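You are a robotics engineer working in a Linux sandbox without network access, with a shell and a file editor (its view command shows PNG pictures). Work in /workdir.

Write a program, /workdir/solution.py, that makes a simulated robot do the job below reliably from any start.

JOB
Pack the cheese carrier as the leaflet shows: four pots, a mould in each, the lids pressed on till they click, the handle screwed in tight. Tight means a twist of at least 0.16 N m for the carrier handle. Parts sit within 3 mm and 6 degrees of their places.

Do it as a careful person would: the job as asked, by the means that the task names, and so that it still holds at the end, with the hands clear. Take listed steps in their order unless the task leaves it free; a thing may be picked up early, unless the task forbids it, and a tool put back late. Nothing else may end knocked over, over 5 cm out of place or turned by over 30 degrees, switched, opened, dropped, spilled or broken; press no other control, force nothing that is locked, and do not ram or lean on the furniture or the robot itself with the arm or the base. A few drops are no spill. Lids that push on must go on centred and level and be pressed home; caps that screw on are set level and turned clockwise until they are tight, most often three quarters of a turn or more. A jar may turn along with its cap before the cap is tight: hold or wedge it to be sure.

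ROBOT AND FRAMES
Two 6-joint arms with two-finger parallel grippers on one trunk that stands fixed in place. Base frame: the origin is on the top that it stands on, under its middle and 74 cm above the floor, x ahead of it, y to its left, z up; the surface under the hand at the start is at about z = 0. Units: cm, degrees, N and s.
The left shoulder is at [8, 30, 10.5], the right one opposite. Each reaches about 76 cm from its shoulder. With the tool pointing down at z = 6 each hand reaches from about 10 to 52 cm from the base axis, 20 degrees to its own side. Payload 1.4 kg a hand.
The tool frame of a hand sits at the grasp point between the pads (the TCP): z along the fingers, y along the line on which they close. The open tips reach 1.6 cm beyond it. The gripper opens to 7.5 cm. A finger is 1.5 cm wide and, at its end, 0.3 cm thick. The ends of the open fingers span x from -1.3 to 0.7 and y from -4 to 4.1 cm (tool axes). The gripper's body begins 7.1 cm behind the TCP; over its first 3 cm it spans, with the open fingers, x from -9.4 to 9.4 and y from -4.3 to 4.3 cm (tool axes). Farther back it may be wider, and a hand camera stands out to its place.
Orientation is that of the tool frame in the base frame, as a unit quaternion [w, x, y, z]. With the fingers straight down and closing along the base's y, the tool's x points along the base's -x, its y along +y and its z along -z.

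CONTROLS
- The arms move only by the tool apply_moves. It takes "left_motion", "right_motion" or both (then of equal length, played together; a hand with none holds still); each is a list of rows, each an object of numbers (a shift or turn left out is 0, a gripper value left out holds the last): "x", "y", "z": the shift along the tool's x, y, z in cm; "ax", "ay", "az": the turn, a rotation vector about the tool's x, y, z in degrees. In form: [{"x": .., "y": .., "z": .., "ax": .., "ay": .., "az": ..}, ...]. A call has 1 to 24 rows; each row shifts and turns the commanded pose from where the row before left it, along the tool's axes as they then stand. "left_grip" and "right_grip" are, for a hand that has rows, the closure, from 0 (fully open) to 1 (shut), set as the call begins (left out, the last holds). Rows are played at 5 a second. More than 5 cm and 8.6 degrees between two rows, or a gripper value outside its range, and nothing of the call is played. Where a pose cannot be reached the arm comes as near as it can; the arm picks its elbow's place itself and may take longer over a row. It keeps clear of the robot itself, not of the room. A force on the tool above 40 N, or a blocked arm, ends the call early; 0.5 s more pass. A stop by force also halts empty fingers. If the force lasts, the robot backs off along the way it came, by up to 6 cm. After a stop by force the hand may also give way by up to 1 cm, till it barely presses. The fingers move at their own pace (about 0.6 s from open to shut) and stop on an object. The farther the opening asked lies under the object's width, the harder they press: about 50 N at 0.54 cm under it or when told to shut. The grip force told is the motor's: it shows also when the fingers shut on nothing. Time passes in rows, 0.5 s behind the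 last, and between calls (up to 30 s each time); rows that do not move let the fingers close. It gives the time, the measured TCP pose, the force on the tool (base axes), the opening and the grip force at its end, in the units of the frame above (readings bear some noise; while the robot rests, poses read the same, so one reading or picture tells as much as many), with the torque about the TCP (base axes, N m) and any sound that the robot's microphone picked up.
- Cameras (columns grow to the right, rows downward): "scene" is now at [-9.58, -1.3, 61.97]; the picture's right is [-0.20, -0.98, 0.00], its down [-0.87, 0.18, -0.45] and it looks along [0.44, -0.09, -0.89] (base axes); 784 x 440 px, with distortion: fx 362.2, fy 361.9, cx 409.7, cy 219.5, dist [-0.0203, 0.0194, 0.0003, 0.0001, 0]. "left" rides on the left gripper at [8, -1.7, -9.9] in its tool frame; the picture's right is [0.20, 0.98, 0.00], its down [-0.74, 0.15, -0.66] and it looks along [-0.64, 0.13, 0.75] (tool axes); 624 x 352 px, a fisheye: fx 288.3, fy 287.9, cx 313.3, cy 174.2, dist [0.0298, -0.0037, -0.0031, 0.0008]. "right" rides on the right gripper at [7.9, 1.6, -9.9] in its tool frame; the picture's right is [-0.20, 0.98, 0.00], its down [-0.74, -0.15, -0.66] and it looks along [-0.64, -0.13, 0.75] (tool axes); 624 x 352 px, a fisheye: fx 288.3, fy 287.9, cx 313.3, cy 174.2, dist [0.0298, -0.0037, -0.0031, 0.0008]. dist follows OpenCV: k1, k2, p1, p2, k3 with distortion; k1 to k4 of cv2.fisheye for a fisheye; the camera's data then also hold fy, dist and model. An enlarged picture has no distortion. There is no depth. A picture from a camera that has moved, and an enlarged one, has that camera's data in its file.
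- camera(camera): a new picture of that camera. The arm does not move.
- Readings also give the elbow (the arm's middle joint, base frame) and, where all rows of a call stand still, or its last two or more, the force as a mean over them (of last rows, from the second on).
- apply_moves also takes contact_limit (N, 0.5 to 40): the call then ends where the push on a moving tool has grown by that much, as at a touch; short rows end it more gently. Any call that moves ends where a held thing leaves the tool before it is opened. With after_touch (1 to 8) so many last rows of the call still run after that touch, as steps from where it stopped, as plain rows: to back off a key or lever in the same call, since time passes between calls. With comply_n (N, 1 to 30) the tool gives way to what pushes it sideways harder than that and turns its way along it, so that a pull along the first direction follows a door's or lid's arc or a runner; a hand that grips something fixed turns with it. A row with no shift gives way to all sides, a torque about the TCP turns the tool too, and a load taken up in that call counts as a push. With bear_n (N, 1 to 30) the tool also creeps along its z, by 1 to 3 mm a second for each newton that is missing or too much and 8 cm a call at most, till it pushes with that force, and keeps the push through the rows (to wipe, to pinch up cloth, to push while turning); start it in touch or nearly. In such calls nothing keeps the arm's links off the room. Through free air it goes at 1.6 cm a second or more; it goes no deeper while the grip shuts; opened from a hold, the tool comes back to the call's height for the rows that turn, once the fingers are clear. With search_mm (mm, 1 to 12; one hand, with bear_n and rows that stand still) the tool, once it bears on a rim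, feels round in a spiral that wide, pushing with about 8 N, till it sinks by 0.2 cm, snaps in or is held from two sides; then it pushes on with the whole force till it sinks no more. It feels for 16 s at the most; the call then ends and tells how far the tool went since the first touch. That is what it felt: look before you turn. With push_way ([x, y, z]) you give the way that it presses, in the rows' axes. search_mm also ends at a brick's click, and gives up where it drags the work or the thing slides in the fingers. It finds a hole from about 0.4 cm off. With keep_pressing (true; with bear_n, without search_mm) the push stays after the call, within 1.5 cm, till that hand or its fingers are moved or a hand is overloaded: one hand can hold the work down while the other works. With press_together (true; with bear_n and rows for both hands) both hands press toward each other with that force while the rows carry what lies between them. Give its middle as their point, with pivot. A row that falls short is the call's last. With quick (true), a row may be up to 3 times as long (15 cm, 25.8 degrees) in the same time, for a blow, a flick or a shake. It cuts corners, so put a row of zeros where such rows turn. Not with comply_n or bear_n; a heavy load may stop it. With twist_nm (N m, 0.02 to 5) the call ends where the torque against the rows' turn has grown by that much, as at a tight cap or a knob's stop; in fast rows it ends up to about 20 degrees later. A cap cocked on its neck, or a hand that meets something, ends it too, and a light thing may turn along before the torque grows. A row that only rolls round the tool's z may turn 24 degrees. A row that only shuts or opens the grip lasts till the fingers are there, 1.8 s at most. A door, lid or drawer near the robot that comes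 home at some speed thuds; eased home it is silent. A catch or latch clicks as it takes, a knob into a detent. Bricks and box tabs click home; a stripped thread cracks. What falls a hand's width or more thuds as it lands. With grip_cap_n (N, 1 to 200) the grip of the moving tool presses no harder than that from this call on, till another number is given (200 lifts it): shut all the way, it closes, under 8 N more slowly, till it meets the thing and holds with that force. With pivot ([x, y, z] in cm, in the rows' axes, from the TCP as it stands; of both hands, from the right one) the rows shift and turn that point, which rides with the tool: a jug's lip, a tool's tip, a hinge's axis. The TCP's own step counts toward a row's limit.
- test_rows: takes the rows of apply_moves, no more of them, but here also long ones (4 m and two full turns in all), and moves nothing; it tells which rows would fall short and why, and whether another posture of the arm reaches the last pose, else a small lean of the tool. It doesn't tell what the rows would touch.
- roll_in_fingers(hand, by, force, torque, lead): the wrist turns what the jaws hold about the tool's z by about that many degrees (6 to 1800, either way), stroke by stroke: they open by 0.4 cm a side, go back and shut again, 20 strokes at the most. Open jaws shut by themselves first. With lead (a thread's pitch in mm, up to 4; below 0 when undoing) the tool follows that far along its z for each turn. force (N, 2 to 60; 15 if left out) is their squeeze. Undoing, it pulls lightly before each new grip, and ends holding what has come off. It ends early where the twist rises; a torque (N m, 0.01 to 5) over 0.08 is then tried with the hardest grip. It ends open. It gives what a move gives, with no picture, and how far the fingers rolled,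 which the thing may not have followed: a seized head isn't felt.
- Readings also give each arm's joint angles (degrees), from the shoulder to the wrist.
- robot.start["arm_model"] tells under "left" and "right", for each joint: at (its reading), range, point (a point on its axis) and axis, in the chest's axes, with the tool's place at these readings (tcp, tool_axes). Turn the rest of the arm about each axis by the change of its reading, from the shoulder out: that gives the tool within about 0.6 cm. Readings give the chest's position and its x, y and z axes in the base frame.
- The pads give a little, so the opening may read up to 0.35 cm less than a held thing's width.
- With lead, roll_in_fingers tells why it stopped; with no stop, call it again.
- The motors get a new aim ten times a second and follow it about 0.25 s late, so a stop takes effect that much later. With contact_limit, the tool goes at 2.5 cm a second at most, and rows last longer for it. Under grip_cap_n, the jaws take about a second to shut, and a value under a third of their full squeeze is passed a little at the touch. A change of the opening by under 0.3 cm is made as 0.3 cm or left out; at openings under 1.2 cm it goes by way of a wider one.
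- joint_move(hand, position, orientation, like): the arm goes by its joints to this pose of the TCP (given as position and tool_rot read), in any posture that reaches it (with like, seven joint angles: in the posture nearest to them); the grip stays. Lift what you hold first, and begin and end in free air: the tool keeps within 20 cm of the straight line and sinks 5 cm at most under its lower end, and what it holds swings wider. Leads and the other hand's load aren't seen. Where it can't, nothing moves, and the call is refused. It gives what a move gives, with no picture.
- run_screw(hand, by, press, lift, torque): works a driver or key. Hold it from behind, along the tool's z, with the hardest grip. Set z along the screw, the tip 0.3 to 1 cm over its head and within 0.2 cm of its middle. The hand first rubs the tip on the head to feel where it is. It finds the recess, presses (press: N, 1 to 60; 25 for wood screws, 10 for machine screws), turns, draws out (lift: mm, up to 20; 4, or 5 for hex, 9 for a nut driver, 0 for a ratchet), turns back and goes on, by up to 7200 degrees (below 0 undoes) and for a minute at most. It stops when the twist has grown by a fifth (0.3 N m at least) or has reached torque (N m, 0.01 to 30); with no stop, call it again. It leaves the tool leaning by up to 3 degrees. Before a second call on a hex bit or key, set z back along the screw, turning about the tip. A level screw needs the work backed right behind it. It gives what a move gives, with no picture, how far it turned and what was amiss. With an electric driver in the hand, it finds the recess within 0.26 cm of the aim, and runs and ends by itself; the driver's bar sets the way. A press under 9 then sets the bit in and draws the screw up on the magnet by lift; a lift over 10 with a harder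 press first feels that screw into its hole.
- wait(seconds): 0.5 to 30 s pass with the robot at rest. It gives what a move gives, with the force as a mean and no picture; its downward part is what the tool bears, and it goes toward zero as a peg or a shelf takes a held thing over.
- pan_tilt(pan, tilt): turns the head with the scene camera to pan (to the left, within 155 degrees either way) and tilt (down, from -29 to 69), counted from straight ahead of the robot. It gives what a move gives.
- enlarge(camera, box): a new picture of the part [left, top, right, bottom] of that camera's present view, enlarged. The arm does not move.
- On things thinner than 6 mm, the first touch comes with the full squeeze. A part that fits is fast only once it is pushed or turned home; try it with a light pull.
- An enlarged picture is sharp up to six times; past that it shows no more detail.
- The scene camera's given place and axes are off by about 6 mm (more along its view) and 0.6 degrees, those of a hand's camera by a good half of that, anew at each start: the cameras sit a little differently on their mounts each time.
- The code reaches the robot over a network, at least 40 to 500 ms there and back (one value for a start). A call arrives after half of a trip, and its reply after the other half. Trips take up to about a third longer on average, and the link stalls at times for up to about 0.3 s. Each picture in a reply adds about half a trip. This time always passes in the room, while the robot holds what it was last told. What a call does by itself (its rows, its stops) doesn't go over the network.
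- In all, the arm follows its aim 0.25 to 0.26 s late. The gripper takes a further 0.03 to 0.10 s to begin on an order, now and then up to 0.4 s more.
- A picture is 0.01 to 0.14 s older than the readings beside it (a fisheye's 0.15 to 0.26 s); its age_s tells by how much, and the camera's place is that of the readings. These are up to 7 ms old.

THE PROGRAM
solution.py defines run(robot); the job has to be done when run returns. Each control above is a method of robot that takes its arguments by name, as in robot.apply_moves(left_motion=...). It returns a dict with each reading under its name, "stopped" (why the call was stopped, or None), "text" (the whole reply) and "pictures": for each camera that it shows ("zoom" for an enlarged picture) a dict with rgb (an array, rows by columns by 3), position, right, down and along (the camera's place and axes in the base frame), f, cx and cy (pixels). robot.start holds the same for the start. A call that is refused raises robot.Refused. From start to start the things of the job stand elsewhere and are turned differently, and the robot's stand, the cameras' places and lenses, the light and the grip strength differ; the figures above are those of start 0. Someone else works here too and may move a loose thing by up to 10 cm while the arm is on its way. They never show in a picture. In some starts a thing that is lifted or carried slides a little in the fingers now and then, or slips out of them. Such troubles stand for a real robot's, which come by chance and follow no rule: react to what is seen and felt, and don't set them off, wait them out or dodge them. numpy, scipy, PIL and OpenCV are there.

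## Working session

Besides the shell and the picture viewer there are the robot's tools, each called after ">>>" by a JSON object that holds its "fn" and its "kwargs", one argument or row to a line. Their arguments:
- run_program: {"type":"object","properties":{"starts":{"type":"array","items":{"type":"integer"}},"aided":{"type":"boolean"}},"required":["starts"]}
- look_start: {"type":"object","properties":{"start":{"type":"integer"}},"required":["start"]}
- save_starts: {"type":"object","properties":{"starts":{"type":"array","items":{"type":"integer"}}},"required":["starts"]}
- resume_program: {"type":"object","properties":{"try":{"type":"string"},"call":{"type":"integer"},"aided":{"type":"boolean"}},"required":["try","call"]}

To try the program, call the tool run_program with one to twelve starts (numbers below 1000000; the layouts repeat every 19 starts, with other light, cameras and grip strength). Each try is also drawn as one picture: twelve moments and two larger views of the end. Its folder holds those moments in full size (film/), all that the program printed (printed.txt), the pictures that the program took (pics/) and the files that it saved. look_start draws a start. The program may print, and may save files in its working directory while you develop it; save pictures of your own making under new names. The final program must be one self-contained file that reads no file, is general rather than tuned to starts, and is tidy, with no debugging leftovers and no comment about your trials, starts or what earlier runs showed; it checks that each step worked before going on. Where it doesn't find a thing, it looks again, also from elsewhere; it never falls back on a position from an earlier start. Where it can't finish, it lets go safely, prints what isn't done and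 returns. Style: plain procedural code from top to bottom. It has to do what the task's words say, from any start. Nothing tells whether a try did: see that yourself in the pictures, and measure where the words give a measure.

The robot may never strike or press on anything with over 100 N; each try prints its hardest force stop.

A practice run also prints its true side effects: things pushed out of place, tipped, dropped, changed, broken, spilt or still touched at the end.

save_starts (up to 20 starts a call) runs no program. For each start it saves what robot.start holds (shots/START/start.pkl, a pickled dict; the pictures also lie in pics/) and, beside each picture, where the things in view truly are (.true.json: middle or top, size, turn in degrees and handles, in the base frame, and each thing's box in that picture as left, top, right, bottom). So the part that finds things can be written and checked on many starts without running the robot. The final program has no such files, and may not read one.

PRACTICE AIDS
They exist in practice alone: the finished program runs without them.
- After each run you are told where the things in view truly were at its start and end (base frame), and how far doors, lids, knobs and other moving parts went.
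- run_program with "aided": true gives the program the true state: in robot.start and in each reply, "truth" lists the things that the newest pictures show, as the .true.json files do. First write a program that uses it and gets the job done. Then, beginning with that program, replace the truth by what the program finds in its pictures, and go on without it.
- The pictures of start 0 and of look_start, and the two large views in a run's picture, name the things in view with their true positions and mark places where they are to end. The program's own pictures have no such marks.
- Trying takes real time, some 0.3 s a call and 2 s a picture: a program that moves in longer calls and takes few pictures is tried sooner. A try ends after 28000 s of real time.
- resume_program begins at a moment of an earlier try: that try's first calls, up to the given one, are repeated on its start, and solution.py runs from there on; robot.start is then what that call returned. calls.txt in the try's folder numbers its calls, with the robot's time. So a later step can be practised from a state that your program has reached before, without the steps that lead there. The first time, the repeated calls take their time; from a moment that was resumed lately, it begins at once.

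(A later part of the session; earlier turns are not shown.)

```bash
cd /workdir; ls; ls dev | head -80; wc -l dev/core.py dev/arm.py dev/job.py; ls runs | tail -15
```

```text
dev
pics
runs
shots
solution.py
start0
arm.py
arm_c3.py
arm_c4.py
arm_c5.py
arm_old.py
b1.py
b2.py
b3.py
build.py
built.py
c1.py
c2.py
c3.py
col.py
core.py
core_c4.py
core_c5.py
core_old.py
dbg.py
dims.py
dv.py
e1.py
e2.py
ed.py
g1.py
g2.py
g3.py
g4.py
g5.py
g6.py
g7.py
g8.py
g9.py
job.py
job_c3.py
job_c4.py
job_c5.py
job_old.py
kin.py
lint.py
mv.py
probe.py
sheet.py
t1.py
t10.py
t11.py
t12.py
t13.py
t2.py
t3.py
t4.py
t5.py
t6.py
t7.py
t8.py
t9.py
vis.py
  349 dev/core.py
  383 dev/arm.py
  712 dev/job.py
 1444 total
015_start7
016_start209
016_start211
016_start214
016_start215
016_start220
016_start223
017_start220
017_start229
017_start232
017_start236
017_start238
017_start240
017_start244
017_start246
```

```bash
cd /workdir; cat dev/job.py | sed -n 1,420p
```

```text
# ---------------------------------------------------------------- searching

def seat_of(carrier, name, place):
    """The part as it sits at this place of the carrier."""
    return thing(name, carrier["p"] + carrier["R"] @ (PLACES[place] + (PARTS[name]["seat"] if name in PARTS else 0) * UP))


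def top_of(carrier, name, place):
    return seat_of(carrier, name, place)["p"][2] + PARTS[name]["height"]


def on_carrier(item):
    carrier = state["carrier"]
    return np.abs((middle(item) - carrier["p"]) @ carrier["R"])[:2].max() < 9


def find_carrier():
    """Finds the carrier with the head camera, which it also serves to tell that camera's true distance."""
    old = state["carrier"]
    turned = compass(old["R"][:, 0]) if old else 0
    postures = [packed(thing(CARRIER, np.zeros(3), turn([0, 0, turned + a]))) for a in range(-42, 45, 6)]
    for attempt, (y, half) in enumerate(((0, 35), (0, 20), (-25, 20), (25, 20))):
        for hand in SIDE if old or attempt else ():
            park(hand, 30, 16)
        centre = np.array([30.0, y, 0.0])
        view = survey(centre, half + 6)
        found = scan(view, postures, centre, (15, half), (1, 1, 0.3, 1, 1, 5), tries=5, step=0.5)
        dbg_show("carrier", view, found[:1])  #D
        if found and found[0]["fit"] > 0.55:
            carrier = refine(view, found[0], slack=(2, 2, 2, 1, 1, 2))
            sight = carrier["p"] - view["position"]
            state["head offset"] += float(np.clip(carrier["p"][2] / -unit(sight)[2], -3.5, 3.5))
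            dbg("head offset", state["head offset"], carrier["fit"])  #D
            place = view["position"] - sight * view["position"][2] / sight[2]
            state["carrier"] = thing(CARRIER, place, turn([0, 0, compass(carrier["R"][:, 0])]))
            state["left"]["carrier"] = state["right"]["carrier"] = state["carrier"]
            state["carrier lost"] = False
            return
    raise Trouble("the carrier is not to be seen")


def postures_of(name, fallen):
    """The ways in which a part usually stands or lies, or those in which it may come to rest after a fall."""
    if not fallen:
        ways = [(0, 0)] + [(90, heading) for heading in range(0, 360, 10) if name == "handle"]
        return [resting(name, tilt, heading, 0.4 * UP) for tilt, heading in ways]
    steps = ((0, 360), (22, 60), (45, 36), (67, 24), (88, 15), (115, 30), (143, 30), (180, 360))
    return [resting(name, tilt, heading, height * UP) for height in (0.6, 5.0)
            for tilt, step in steps for heading in range(0, 360, step)]


def credible(view, carrier, item):
    """Whether a fit is good enough for a loose part, and lies where and how one can lie."""
    name, is_usual = item["name"], tilt_of(item) < 10 or item["name"] == "handle"
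    least_fit = 0.56 if name == "handle" else 0.6 if is_usual or worth(item) > 28 else 0.67
    is_clear = item["fit"] > least_fit and worth(item) > 15
    is_at_hand = middle(item)[0] < ROOM_AHEAD + (7 if is_usual and item["fit"] > 0.72 and worth(item) > 30 else 0)
    is_flat = min(abs(tilt_of(item) - tilt) for tilt in PARTS[name]["rests"]) < 20
    is_resting = -1 < lowest(item) < 11 if on_carrier(item) else (is_flat or worth(item) > 35) and -2 < lowest(item) < 3
    is_packed = (tilt_of(item) < 12 or item["fit"] < 0.72) and any(
        kind == name and in_line(view, item, seat_of(carrier, name, place)) for kind, place in state["placed"])
    is_sunk = any(np.linalg.norm((middle(item) - seat_of(carrier, kind, place)["p"])[:2]) < 2.6
                  and middle(item)[2] < top_of(carrier, kind, place) - (1.9 if (name, kind) == ("mould", "pot") else 0)
                  for kind, place in state["placed"])
    is_phantom = sum(apart(item, other) < 2 for other in state["phantoms"]) > 1
    return is_clear and is_at_hand and is_resting and not (is_packed or is_sunk or is_phantom)


def note(view, carrier, seen):
    """Enters the credible ones of these fits in the list of loose things, and gives them."""
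    fresh = [item for item in seen if shown(view, item, [packed(carrier)]) and credible(view, carrier, item)]
    state["loose"] = [old for old in state["loose"] if all(apart(old, new) > 3.5 for new in fresh)] + fresh
    return fresh


def comb(view, carrier, name, centre, half, fallen=False):
    """Scans a picture for loose parts of this kind, and notes them."""
    near = view["position"][2] < 45
    slack = (2, 2, 2, 15, 15, 15) if fallen else (1, 1, 1, 4, 4, 8) if near else (1, 1, 0.3, 2, 2, 8)
    seen = scan(view, postures_of(name, fallen), centre, half, slack, [packed(carrier)], 40 if fallen else 14)
    dbg_show(("fallen_" if fallen else "loose_") + name, view, seen[:6])  #D
    return note(view, carrier, seen)


def viewpoints(hand, drop):
    """Takes pictures in turn: of the spot of a drop, by the head camera past the arm, and by the hand's all round.

    Gives each with the carrier as that camera sees it, and the middle and half size of the area it covers."""
    def from_hand(outward, distance):
        park(hand, outward, distance)
        place, axes = pose(hand)
        return look(hand, WIDEST), state[hand]["carrier"], (place - 6 * axes[:, 0]) * [1, 1, 0], (20, 20)

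    if drop is not None:
        distance = np.linalg.norm(drop[:2] - arm_foot(hand))
        yield from_hand(SIDE[hand] * bearing(hand, drop), np.clip(distance - 9, 16, 40))
    centre = np.array([27.0, state["carrier"]["p"][1] + 22 * SIDE[hand], 0.0])
    for outward in (40, -30, 90, -60):
        park(hand, outward)
        yield survey(centre, 36), state["carrier"], centre, (25, 35)
    for distance, outward in ((30, 30), (30, -10), (30, -50), (16, -50), (16, 0), (16, 50), (16, 100), (30, 70)):
        yield from_hand(outward, distance)


def search(name):
    """Looks for the parts of this kind till one is found; after a drop, till all are."""
    hand, drop, pictures = PARTS[name]["hand"], state["fallen"].get(name), []
    for view, carrier, centre, half in viewpoints(hand, drop):
        pictures.append((view, carrier, centre, half))
        for kind in PARTS:
            if PARTS[kind]["hand"] == hand and missing(kind) > 0:
                comb(view, carrier, kind, centre, half)
        if drop is not None and missing(name) > 0:
            comb(view, carrier, name, centre, half, fallen=True)
        if missing(name) <= 0 or (drop is None and loose(name)):
            return
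    for view, carrier, centre, half in pictures if drop is None else ():
        if comb(view, carrier, name, centre, half, fallen=True):
            return


def straighten(hand, view, item):
    """Uses a part that stands upright on the table to correct the hand's tilt."""
    limit = 4 if state[hand]["levelled"] else 9
    return level(hand, view, item) if tilt_of(item) < limit and not on_carrier(item) else item


def look_over(hand, target, height):
    """A wide picture by the open hand, held at this height nearly over the target."""
    heading, distance = bearing(hand, target), np.linalg.norm(target[:2] - arm_foot(hand)) - 2.5
    spot = np.append(arm_foot(hand), height) + turn([0, 0, heading]) @ [max(distance, 16), 0, 0]
    leans = np.arange(np.clip(3 * (distance - 16), -25, 0), 55, 5)
    lean = next((lean for lean in leans if joint_room(hand, spot, leaning(heading, lean)) > 8), 55)
    travel(hand, spot, leaning(heading, lean), OPEN)
    return look(hand, WIDE)


def inspect(hand, item):
    """Looks at a loose part and its neighbours with the hand's camera; gives the part as it is found now."""
    name, carrier, centre = item["name"], state[hand]["carrier"], middle(item) * [1, 1, 0]
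    view = look_over(hand, centre, max(2 * middle(item)[2] - lowest(item) + 3.5, 12.0 if on_carrier(item) else 7.5))
    if on_carrier(item):
        carrier = sight_carrier(hand, view, [item], 2.0)
    state["loose"] = [other for other in state["loose"] if other is not item]
    fresh = comb(view, carrier, name, centre, (15, 15))
    if all(apart(item, other) > 4 for other in fresh):
        found = locate(view, item, [packed(carrier)], 2.5, (1.5, 1.5, 1.5, 12, 12, 12))
        dbg_show("inspect", view, [found])  #D
        fresh += note(view, carrier, [found])
    if all(apart(item, other) > 4 for other in fresh) and (tilt_of(item) > 10 or name in state["fallen"]):
        fresh += comb(view, carrier, name, centre, (10, 10), fallen=True)
    found = min(fresh, key=lambda other: apart(item, other), default=None)
    if not found or apart(item, found) > 4:
        state["phantoms"].append(item)
        state["searched"] = False
        raise Trouble(f"the {name} is no longer where it was seen")
    return straighten(hand, view, found)


def sight_carrier(hand, view, others, spread):
    """Finds the carrier in the hand's picture and corrects the hand's tilt by it."""
    slack = (1, 1, 1, 3, 3, 4)
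    carrier = locate(view, packed(state[hand]["carrier"]), others, spread, slack)
    for spin, reach, enough in ((2.5, 0.8, 0.72), (-2.5, 0.8, 0.72), (0, 3.0, 0.5), (5, 1.5, 0.5), (-5, 1.5, 0.5)):
        if carrier["fit"] < enough:
            turned = dict(carrier, R=turn([0, 0, spin]) @ carrier["R"])
            carrier = best_fit(carrier, locate(view, turned, others, reach, slack, tries=3))
    if carrier["fit"] < 0.46:
        dbg_show("nocarrier", view, [carrier])  #D
        state["carrier lost"] = True
        raise Trouble("the carrier is no longer where it was seen")
    state[hand]["carrier"] = level(hand, view, carrier)
    return state[hand]["carrier"]


def visit_carrier(hand):
    """Looks at the carrier with the empty hand, to learn where it stands by that arm's own readings."""
    top = max([top_of(state["carrier"], name, place) for name, place in state["placed"]], default=4.0)
    view = look_over(hand, state["carrier"]["p"], top + 7)
    for spread in (3.5, 0.6):
        sight_carrier(hand, view, [], spread)
    dbg_show("visit", view, [state[hand]["carrier"]])  #D


def sight_held(hand, view):
    """Finds how the held part sits in the fingers, also where it has slid or swung in them."""
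    place, axes = pose(hand)
    held = at_tool(state[hand]["held"], place, axes)
    found = locate(view, held, spread=0.7, slack=(1, 1, 1, 6, 6, 6))
    for swing in (0, 12, -12, 25, -25, 40, -40):
        if found["fit"] < 0.7:
            spin = turn(swing * axes[:, 1])
            swung = dict(held, p=place + spin @ (held["p"] - place), R=spin @ held["R"])
            found = best_fit(found, locate(view, swung, spread=1.6, slack=(1, 1, 1, 8, 8, 8)))
    if found["fit"] < 0.45:
        dbg_show("noheld", view, [found])  #D
        raise Trouble(f"the {held['name']} in the fingers is not to be made out")
    state[hand]["held"] = in_hand(hand, found)
    return found


# ---------------------------------------------------------------- taking up and putting down

def grip_of(item):
    """Where the part is gripped as it now stands or lies: height on the part, depth on the pad, width."""
    return PARTS[item["name"]]["standing" if tilt_of(item) < 35 else "lying"]


def grasp_pose(item, heading, lean, above=0.0):
    height, depth, _ = grip_of(item)
    axis = item["R"][:, 2]
    axes = (between(UP, axis) if tilt_of(item) < 35 else np.eye(3)) @ leaning(heading, lean)
    return item["p"] + height * axis + above * UP - depth * axes[:, 2], axes


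def holding(held, target, axes, above=0.0):
    """The tool pose, nearest to the given axes, that holds the part as the target stands."""
    axes = between(axes @ held["R"][:, 2], target["R"][:, 2]) @ axes
    return target["p"] + above * UP - axes @ held["p"], axes


def reaches(hand, place, axes, above, room=6):
    """Whether the arm gets to this pose and to one above it, clear of the robot and with room for the camera."""
    failed = any(np.linalg.norm((place - spot)[:2]) < 2.5 and Rotation.from_matrix(tool.T @ axes).magnitude() < 0.25
                 for spot, tool in state[hand]["out of reach"])
    return (not failed and np.linalg.norm((place + axes @ WRIST)[:2] - arm_foot(hand)) > 13.5
            and clearance(hand, place, axes, 6.0, own_body()) > 2.2
            and clearance(hand, place, axes, None, obstacles(hand)) > 0.7
            and joint_room(hand, place, axes) > room and joint_room(hand, place + above * UP, axes) > room / 2)


def choose_heading(hand, item, lean, above, posts):
    """The heading for gripping a standing part that leaves most room, or None where the arm can't do it."""
    options = []
    for roll in (0, 15, -15, 30, -30, 45, -45, 60, -60, 75, -75, 90, -90):
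        heading = bearing(hand, item["p"]) + roll
        gap = clearance(hand, *grasp_pose(item, heading, lean), grip_of(item)[2] + 1.5, posts)
        options.append((min(gap, 1.4) - abs(roll) / 120, gap, heading))
    return next((heading for _, gap, heading in sorted(options, reverse=True)
                 if gap > -0.5 and reaches(hand, *grasp_pose(item, heading, lean), above)), None)


def plan_carry(hand, item, place):
    """The least lean, and the two headings, with which the hand both takes the part and sets it in its place."""
    name = item["name"]
    seat, posts = seat_of(state[hand]["carrier"], name, place), obstacles(hand, item)
    if on_carrier(item):
        posts = posts[np.linalg.norm(posts[:, :2] - item["p"][:2], axis=1) > 1.5]
    for lean in (15, 20, 10, 25, 5, 30, 0, 35, -10, 40, -20, 45, 50):
        if name != "handle":
            onto = choose_heading(hand, seat, lean, PARTS[name]["depth"] + 2.5, own_body())
        else:
            onto = viewing_heading(hand, seat, lean) if len(stroke_headings(hand, seat, lean)) > 20 else None
        heading = None if onto is None else choose_heading(hand, item, lean, 5.0, posts)
        if heading is not None:
            return lean, heading, onto
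    raise Trouble(f"the {name} or its place is out of reach")


def take(hand, item, heading, lean):
    """Comes down on the part after a last look at it, and grips it."""
    name, (height, depth, width) = item["name"], grip_of(item)
    standing, opening = tilt_of(item) < 35, min(width + 1.6, OPEN)
    clear = (PARTS[name]["height"] - height if standing else width / 2) + 1.7 - depth
    travel(hand, *grasp_pose(item, heading, lean, clear + 0.7), opening)
    view, around = look(hand), [packed(state[hand]["carrier"])]
    found = locate(view, item, around, 1.3)
    dbg_show("sight", view, [found])  #D
    if found["fit"] < 0.52 or tinted(view, found, around)[0] < 0.35 or grip_of(found) != grip_of(item):
        raise Trouble(f"the {name} is no longer where it was seen")
    found = straighten(hand, view, found)
    if not standing and tilt_of(found) < 170:
        heading += wrapped(2 * (compass(found["R"][:, 2]) - heading)) / 2
    grasp = grasp_pose(found, heading, lean)
    blocked = move(hand, grasp_pose(found, heading, lean, clear), grasp, pace=1.0, contact_limit=12)
    if not blocked:
        settle(hand, *grasp, within=0.13, tries=2)
    held = in_hand(hand, found)
    dbg("grasp error", pose(hand)[0] - grasp[0], held["p"])  #D
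    if pose(hand)[0][2] - grasp[0][2] > 0.7:
        raise Trouble(f"the fingers met something beside the {name}")
    set_jaws(hand, 0, SQUEEZE)
    if not -0.6 < reading(hand, "grip_width") - width < 0.4:
        raise Trouble(f"the fingers did not close on the {name}")
    state[hand]["held"] = held
    state["loose"] = [other for other in state["loose"] if apart(other, found) > 3.5]
    if tilt_of(found) < 3 and found["p"][2] < 1.8 and not on_carrier(found):
        state[hand]["spots"].append(found["p"])


def release(hand):
    """Opens the fingers just clear of the part and draws them back from it."""
    state[hand]["held"] = None
    set_jaws(hand, min(float(reading(hand, "grip_width")) + 1.7, OPEN))
    place, axes = pose(hand)
    move(hand, within_reach(hand, place + 2.2 * UP - 1.5 * axes[:, 2], axes), pace=1.5, rest=1)


def slant(held, lean):
    """The held part's tilt toward the tool's heading when the tool leans so."""
    axis = leaning(0, lean) @ held["R"][:, 2]
    return np.degrees(np.arctan2(axis[0], axis[2]))


def find_rest(hand, held, tilt, posts, suits=None):
    """A free spot where the hand can put the held part down with this tilt: gives the part there and the tool's axes."""
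    lean = wrapped(slant(held, 0) - tilt)
    spots = sorted(state[hand]["spots"], key=lambda spot: abs(np.linalg.norm(spot[:2] - arm_foot(hand)) - 28 - lean / 8))
    spots.append(state[hand]["carrier"]["p"] - [15, 0, 0])
    for roll in (0, 30, -30, 60, -60, 90, -90) if -31 < lean < 76 else ():
        for spot in spots:
            heading = bearing(hand, spot) + roll
            target = resting(held["name"], tilt, heading, spot)
            place, axes = holding(held, target, leaning(heading, lean))
            if (clearance(hand, place, axes, 6.0, posts, held) > 0.8
                    and clearance(hand, place, axes, 6.0, with_floor(posts, spot[2])) > 0.2
                    and reaches(hand, place, axes, 4.0) and (not suits or suits(target))):
                return target, axes
    return None


def put_down(hand, target, axes):
    """Lowers the held part till it touches, and lets go."""
    dbg_arm("r" + target["name"])  #D
    travel(hand, *holding(state[hand]["held"], target, axes, 3.2))
    view = look(hand, WIDE)
    try:
        held = sight_held(hand, view)
        dbg_show("held", view, [held])  #D
    except Trouble as trouble:
        print(trouble)
    place, axes = holding(state[hand]["held"], target, pose(hand)[1])
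    move(hand, (place + 1.5 * UP, axes))
    load = bearing_force(hand)
    for depth in (0.6, 0.6, 1.2, 1.8, 2.4):
        move(hand, (place - depth * UP, axes), pace=0.5, contact_limit=7)
        if pose(hand)[0][2] < place[2] + 1.3 and bearing_force(hand) > load + 2.0:
            break
    dbg("put down error", pose(hand)[0] - place)  #D
    release(hand)
    name, tilt = target["name"], tilt_of(target)
    spot = np.append(middle(target)[:2], lowest(target))
    state["loose"].append(resting(name, 0, 0, spot) if tilt <= PARTS[name]["steady"] + 1 else target)


def lying_grasps(hand, item, posts, leans=(-25, -20, -30, -15, 0, 10, -10, 20, 30, 40), room=6):
    """The headings and leans with which the hand can grip a lying part across its axis."""
    toward = compass(item["R"][:, 2]) if tilt_of(item) < 170 else bearing(hand, item["p"]) + 60
    posts = with_floor(posts, min(lowest(item), 1.0))
    for lean in leans:
        for heading in (toward, toward + 180):
            place, axes = grasp_pose(item, heading, lean)
            if clearance(hand, place, axes, grip_of(item)[2] + 1.2, posts) > 0 and reaches(hand, place, axes, 4.0, room):
                yield heading, lean


def plan_righting(hand, item):
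    """How to grip a lying part and where to put it so that it stands, or failing that lies better than now."""
    name, tilt, posts = item["name"], tilt_of(item), obstacles(hand, item)
    grasps = list(lying_grasps(hand, item, posts))

    def well_laid(room):
        return lambda target: any(abs(wrapped(heading - compass(target["R"][:, 2]))) < 1
                                  for heading, _ in lying_grasps(hand, target, posts, (-25,), room))

    aims = [(aim, None) for aim in (0, 10, 20, 27, 45, 70) if aim <= PARTS[name]["steady"]]
    aims += [(aim, None) for aim in (90, 105, 120) if tilt > aim + 35]
    aims += [(143 if name == "lid" else 90, well_laid(room)) for room in (16, 6)]
    for aim, suits in aims:
        for heading, lean in sorted(grasps, key=lambda grasp: abs(grasp[1] - 5)) if suits else grasps:
            place, axes = grasp_pose(item, heading, lean)
            held = dict(item, p=(item["p"] - place) @ axes, R=axes.T @ item["R"])
            side = np.sign(slant(held, lean)) if tilt < 170 else 1
            rest = find_rest(hand, held, side * aim, posts, suits)
            if rest:
                return heading, lean, rest
    state["loose"] = [other for other in state["loose"] if apart(other, item) > 3.5]
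    state["phantoms"].append(item)
    state["searched"] = False
    raise Trouble(f"the {name} lies where the hand can't right it")


# ---------------------------------------------------------------- packing

TIGHT = 0.16  # N m
MOST_STROKES = 24
SPARE_TRIES = 14


def sight_seat(hand, place, spread):
    """Finds the held part and what it goes onto in one picture; gives the part as it is to sit."""
    view = look(hand)
    held = sight_held(hand, view)
    name = held["name"]
    carrier = sight_carrier(hand, view, [held], spread)
    held, seat = at_tool(state[hand]["held"], *pose(hand)), seat_of(carrier, name, place)
    dbg_show("seat", view, [dict(held, fit=state[hand]["held"]["fit"]), carrier])  #D
    below = seat_of(carrier, PARTS[name]["onto"], place)
    around = dict(carrier, parts=[part for part in carrier["parts"] if np.any(part[1][:2] != PLACES[place, :2])])
    found = locate(view, below, [held, around], 0.25, (0.15, 0.15, 0.05, 0.3, 0.3, 0.3), tries=2)
    dbg("below off", found["p"] - below["p"], found["fit"])  #D
    dbg_truth(view, held, found if found["fit"] > 0.55 else below, place)  #D
    return thing(name, seat["p"] + (found["p"] - below["p"] if found["fit"] > 0.55 else 0))


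def line_up(hand, place, seat, nudge):
    """Brings the held part over the mouth of its seat, nudged along the line of sight; gives the seat so aimed at."""
    depth = PARTS[seat["name"]]["depth"]
    for _ in range(3):
        hover = holding(state[hand]["held"], seat, pose(hand)[1], depth + 0.8)
        home = holding(state[hand]["held"], seat, hover[1])
        if joint_room(hand, *hover) < -4 or clearance(hand, *home, None, with_floor(obstacles(hand), 1.4)) < 0.3:
            raise Trouble(f"the {seat['name']} has turned too far in the fingers")
        move(hand, hover, pace=1.5)
        settle(hand, *hover, within=0.2, tries=1)
        seat = sight_seat(hand, place, 0.6)
        held = at_tool(state[hand]["held"], *pose(hand))
        dbg("hover error", held["p"] - seat["p"] - (depth + 0.8) * UP, held["R"][:2, 2] * 57.3)  #D
```

```bash
cd /workdir; cat dev/job.py | sed -n 420,712p
```

```text
        dbg("hover error", held["p"] - seat["p"] - (depth + 0.8) * UP, held["R"][:2, 2] * 57.3)  #D
        if np.linalg.norm((held["p"] - seat["p"])[:2]) < 0.35 and tilt_of(held) < 3:
            break
    seat = dict(seat, p=seat["p"] + turn([0, 0, heading_of(pose(hand)[1])]) @ [nudge, 0, 0])
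    mouth = holding(state[hand]["held"], seat, pose(hand)[1], depth + 0.3)
    move(hand, mouth)
    settle(hand, *mouth, within=0.08)
    dbg("mouth error", pose(hand)[0] - mouth[0])  #D
    return seat


def clicked():
    return "snap" in state["heard"] or "click" in state["heard"]


def press_lid(hand, over):
    """Presses the lid ever harder till it clicks; tells whether it did."""
    for force in (7, 14, 20, 26, 32):
        press(hand, force, over)
        dbg("press error", force, pose(hand)[0] - over)  #D
        if clicked():
            break
    press(hand, 0)
    return clicked()


def insert(hand, place, heading, lean):
    """Carries the held part to the carrier and lowers it into its seat, lining it up anew where it catches."""
    name = state[hand]["held"]["name"]
    seat, depth = seat_of(state[hand]["carrier"], name, place), PARTS[name]["depth"]
    dbg_arm(name)  #D
    travel(hand, *holding(state[hand]["held"], seat, leaning(heading, lean), depth + 2.0))
    seat = sight_seat(hand, place, 2.0)
    for nudge in (0, -1, 1, 0, -1.6, 1.6):
        seat = line_up(hand, place, seat, nudge * PARTS[name]["play"])
        if name == "handle": dbg_save("over stud")  #D
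        state["heard"] = ""
        goal, axes = holding(state[hand]["held"], seat, pose(hand)[1], {"mould": 0.6, "handle": 0.4}.get(name, -0.1))
        move(hand, (goal, axes), pace=0.6, contact_limit=10)
        dbg("seat error", pose(hand)[0] - goal)  #D
        if name == "lid":
            home = press_lid(hand, goal)
        else:
            home = pose(hand)[0][2] - goal[2] < 0.9 and (name != "handle" or start_thread(hand, lean))
        if home:
            return release(hand)
        rise(hand, max(goal[2] + depth + 1.0 - pose(hand)[0][2], 0.5))
    raise Trouble(f"the {name} does not go into its place")


def review(hand, name, place, felt):
    """Looks whether the part sits in its place; one that lies near it instead is noted as loose.

    A part that was felt to go home counts as packed unless the picture plainly shows otherwise."""
    view = look(hand)
    carrier = sight_carrier(hand, view, [seat_of(state[hand]["carrier"], name, place)], 0.9)
    seat = seat_of(carrier, name, place)
    found = locate(view, seat, [packed(carrier)], 0.9)
    dbg_show("check", view, [found, carrier])  #D
    dbg("CHECK", name, found["p"] - seat["p"], found["R"][:2, 2] * 57.3)  #D
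    in_place = np.linalg.norm(found["p"] - seat["p"]) < 0.45 and tilt_of(found) < 6
    if (felt and (in_place or found["fit"] < 0.7)) or (name in ("pot", "mould") and in_place and found["fit"] > 0.55):
        state["placed"].append((name, place))
        return True
    if found["fit"] < 0.7 or not note(view, carrier, [found]):
        state["fallen"][name] = seat["p"]
        state["searched"] = False
    return False


def stroke_headings(hand, seat, lean):
    """The headings, five degrees apart and clockwise, through which the hand can turn the seated handle."""
    centre = bearing(hand, seat["p"])
    return [centre + roll for roll in range(60, -61, -5) if joint_room(hand, *grasp_pose(seat, centre + roll, lean)) > 7]


def viewing_heading(hand, seat, lean):
    """Of the first headings of a stroke, the one from which the camera best sees the boss between the pots."""
    def askew(heading):
        place, axes = grasp_pose(seat, heading, lean)
        return abs(wrapped(4 * (compass(place + axes @ CAMERA[hand] - seat["p"]) - compass(state[hand]["carrier"]["R"][:, 0]))))

    return min(stroke_headings(hand, seat, lean)[:-12], key=askew)


def twist(hand, centre, angle, **options):
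    """Turns the tool clockwise about the upright through the centre; tells whether a limit stopped that."""
    place, axes = pose(hand)
    spins = [turn([0, 0, -part]) for part in np.linspace(0, angle, int(abs(angle) / 8) + 2)[1:]]
    return move(hand, *[(centre + spin @ (place - centre), spin @ axes) for spin in spins], swing=8.5, **options)


def sight_handle(hand):
    """Finds the handle on the carrier's stud; gives it, and its offset from where it is to sit."""
    view = look(hand)
    seat = seat_of(state[hand]["carrier"], "handle", MIDDLE)
    carrier = sight_carrier(hand, view, [seat], 0.9)
    seat = seat_of(carrier, "handle", MIDDLE)
    found = locate(view, dict(seat, p=seat["p"] + 0.3 * UP), [packed(carrier)], 0.9)
    dbg_show("handle", view, [found, carrier])  #D
    dbg("HANDLE", found["p"] - seat["p"], found["R"][:2, 2] * 57.3, found["fit"], "carrier", carrier["p"], compass(carrier["R"][:, 0]))  #D
    return found, found["p"] - seat["p"]


def on_stud(handle, offset):
    return handle["fit"] > 0.5 and np.linalg.norm(offset[:2]) < 0.35 and offset[2] < 0.72 and tilt_of(handle) < 8


def knob_of(handle):
    return handle["p"] + PARTS["handle"]["standing"][0] * handle["R"][:, 2]


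def start_thread(hand, lean):
    """Gives the held handle its first stroke if it stands on the stud; tells whether it does."""
    press(hand, 5)
    handle, offset = sight_handle(hand)
    if on_stud(handle, offset):
        last = stroke_headings(hand, handle, lean)[-1]
        state["threaded"], state[hand]["held"] = True, None
        twist(hand, knob_of(handle), wrapped(heading_of(pose(hand)[1]) - last), twist_nm=0.15)
    press(hand, 0)
    return state["threaded"]


def tighten(hand, knob, idle):
    """Turns on in small steps, holding the carrier down, till the twist is safely over TIGHT; tells whether it came."""
    set_jaws(hand, 0)
    press(hand, 14)
    twists = [0.0]
    while len(twists) < 16 and min(twists[-2:]) < TIGHT + 0.11:
        twist(hand, knob, 2.0, rest=2)
        twists.append(reading(hand, "torque")[2] - idle)
    dbg("TIGHTEN", np.array(twists), idle)  #D
    press(hand, 0)
    return sorted(twists)[-2] > TIGHT + 0.06


def screw_in(hand):
    """Turns the handle that stands on the stud, stroke by stroke, till it is tight."""
    seat = seat_of(state[hand]["carrier"], "handle", MIDDLE)
    lean = max(range(15, 45, 5), key=lambda lean: len(stroke_headings(hand, seat, lean)) - lean / 5.1)
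    headings, opening = stroke_headings(hand, seat, lean), grip_of(seat)[2] + 1.9
    if len(headings) < 8:
        raise Trouble("the handle is out of reach")
    travel(hand, *grasp_pose(seat, headings[0], lean, 3.6), opening)
    idle, snug = [], False
    for stroke in range(MOST_STROKES):
        handle, offset = sight_handle(hand)
        if not on_stud(handle, offset):
            state.update(threaded=False, searched=False)
            state["fallen"]["handle"] = seat["p"]
            raise Trouble("the handle is not on the stud")
        knob = knob_of(handle)
        upright = thing("handle", knob - knob_of(thing("handle", np.zeros(3))))
        if stroke == 0:
            move(hand, grasp_pose(upright, headings[0], lean, 3.0), grasp_pose(upright, headings[0], lean), pace=1.0)
        settle(hand, *grasp_pose(upright, headings[0], lean), within=0.25, tries=2)
        if snug and tighten(hand, knob, np.median(idle) if idle else 0.05):
            release(hand)
            if offset[2] > 0.28:
                raise Trouble("the handle binds before it is home")
            return
        set_jaws(hand, 0, SQUEEZE)
        press(hand, 6)
        snug = twist(hand, knob, wrapped(heading_of(pose(hand)[1]) - headings[-1]), twist_nm=0.15)
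        dbg("STROKE", stroke, snug, reading(hand, "torque"))  #D
        if not snug:
            idle.append(reading(hand, "torque")[2])
            snug = idle[-1] > np.median(idle) + 0.12
        press(hand, 0, opening=opening)
        turned = heading_of(pose(hand)[1])
        back = turned + np.linspace(0, wrapped(headings[0] - turned), int(abs(wrapped(headings[0] - turned)) / 8) + 2)
        move(hand, *[grasp_pose(upright, heading, lean) for heading in back[1:]], swing=8.5, rest=1)
    raise Trouble("the handle does not come tight")


def recover(hand):
    """Frees the hand after a trouble: what it still holds is put down, and the fingers are drawn clear."""
    if state[hand]["wound"].any():
        press(hand, 0)
    held = state[hand]["held"]
    if held:
        posts = obstacles(hand)
        side = np.sign(slant(held, 20))
        rest = next(filter(None, (find_rest(hand, held, side * tilt, posts) for tilt in (0, 20, 90, 143))), None)
        if not rest:
            raise Trouble(f"there is no room to put the {held['name']} down")
        put_down(hand, *rest)
    elif pose(hand)[0][2] < 15:
        release(hand)
    name, state["dropped"] = state["dropped"], None
    if name and np.linalg.norm((pose(hand)[0] - seat_of(state[hand]["carrier"], name, state["aim"])["p"])[:2]) < 5:
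        review(hand, name, state["aim"], False)


def free_places(name):
    """The places that still lack this part, the farthest from its arm first."""
    places = [MIDDLE] if name == "handle" else range(4)
    foot = arm_foot(PARTS[name]["hand"])
    return sorted((place for place in places if (name, place) not in state["placed"]),
                  key=lambda place: -np.linalg.norm(seat_of(state["carrier"], name, place)["p"][:2] - foot))


def advance(name):
    """One step toward packing the next part of this kind: finds it, and either rights it or puts it in."""
    hand = PARTS[name]["hand"]
    if state["carrier lost"]:
        find_carrier()
    if state[hand]["carrier"] is state["carrier"]:
        visit_carrier(hand)
    if state["threaded"]:
        screw_in(hand)
        return review(hand, name, MIDDLE, True)
    if missing(name) > 0 and not (state["searched"] and loose(name)):
        search(name)
        state["searched"] = True
    if not loose(name):
        raise Trouble(f"no {name} is to be seen")
    item = inspect(hand, min(loose(name), key=lambda item: (tilt_of(item) < 35, apart(item, state["carrier"]))))
    if tilt_of(item) >= 35:
        heading, lean, rest = plan_righting(hand, item)
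        dbg("RIGHTING", name, item["p"], item["R"][:, 2], heading, lean, rest[0]["p"], rest[0]["R"][:, 2], heading_of(rest[1]), rest[1][:, 2])  #D
        take(hand, item, heading, lean)
        return put_down(hand, *rest)
    places = free_places(name)
    gaps = [apart(item, seat_of(state[hand]["carrier"], name, place)) for place in places]
    place = state["aim"] = places[np.argmin(gaps)] if min(gaps) < 3 else places[0]
    if name != "lid" and min(gaps) < (0.8 if name == "handle" else 0.45) and tilt_of(item) < 6:
        state["loose"] = [other for other in state["loose"] if apart(other, item) > 3.5]
        return state.update(threaded=True) if name == "handle" else state["placed"].append((name, place))
    lean, heading, onto = plan_carry(hand, item, place)
    dbg("PLAN", name, place, item["p"], lean, heading, onto)  #D
    take(hand, item, heading, lean)
    insert(hand, place, onto, lean)
    if name != "handle" and not review(hand, name, place, name == "lid"):
        raise Trouble(f"the {name} does not sit right")


def lacking(name):
    return PARTS[name]["count"] - [kind for kind, _ in state["placed"]].count(name)


def pack(name):
    """Packs all parts of one kind; tells whether that worked. Gives up where one trouble comes again and again."""
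    state["searched"], troubles = False, []
    for _ in range(PARTS[name]["count"] + SPARE_TRIES):
        try:
            if troubles:
                recover(PARTS[name]["hand"])
            if lacking(name):
                advance(name)
            troubles = []
            dbg_save(name)  #D
        except Trouble as trouble:
            print("Trouble:", trouble)
            troubles.append(str(trouble))
            dbg_save("trouble")  #D
        if not lacking(name) or (troubles and troubles.count(troubles[-1]) > 3):
            break
    return not lacking(name)


def withdraw(hand):
    """Puts down what the hand may still hold and takes it clear of the work."""
    for _ in range(3):
        try:
            if state[hand]["held"] or gripping(hand):
                recover(hand)
            return park(hand, 20)
        except Trouble as trouble:
            print("Trouble:", trouble)


def run(robot):
    start = robot.start
    state.update(robot=robot, reading=start, model=start["arm_model"], chest=np.array(start["chest position"]),
                 head=start["pictures"]["scene"], carrier=None, placed=[], loose=[], phantoms=[], fallen={},
                 heard="", dropped=None, searched=False, threaded=False, aim=0)
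    state.update({"head offset": 0.0, "carrier lost": True})
    for hand in SIDE:
        state[hand] = {"skew": np.zeros(3), "levelled": False, "mounts": [], "held": None, "carrier": None,
                       "spots": [], "wound": np.zeros(6), "out of reach": []}
    dbg_load()  #D
    for name in PARTS:
        if not lacking(name): continue  #D
        done = pack(name)
        if not done or name in ("pot", "handle"):
            withdraw(PARTS[name]["hand"])
        if not done:
            break
    undone = [f"{lacking(name)} {name}" for name in PARTS if lacking(name)]
    print("Not done: " + ", ".join(undone) if undone else "The carrier is packed.")
    dbg_flush()  #D
```

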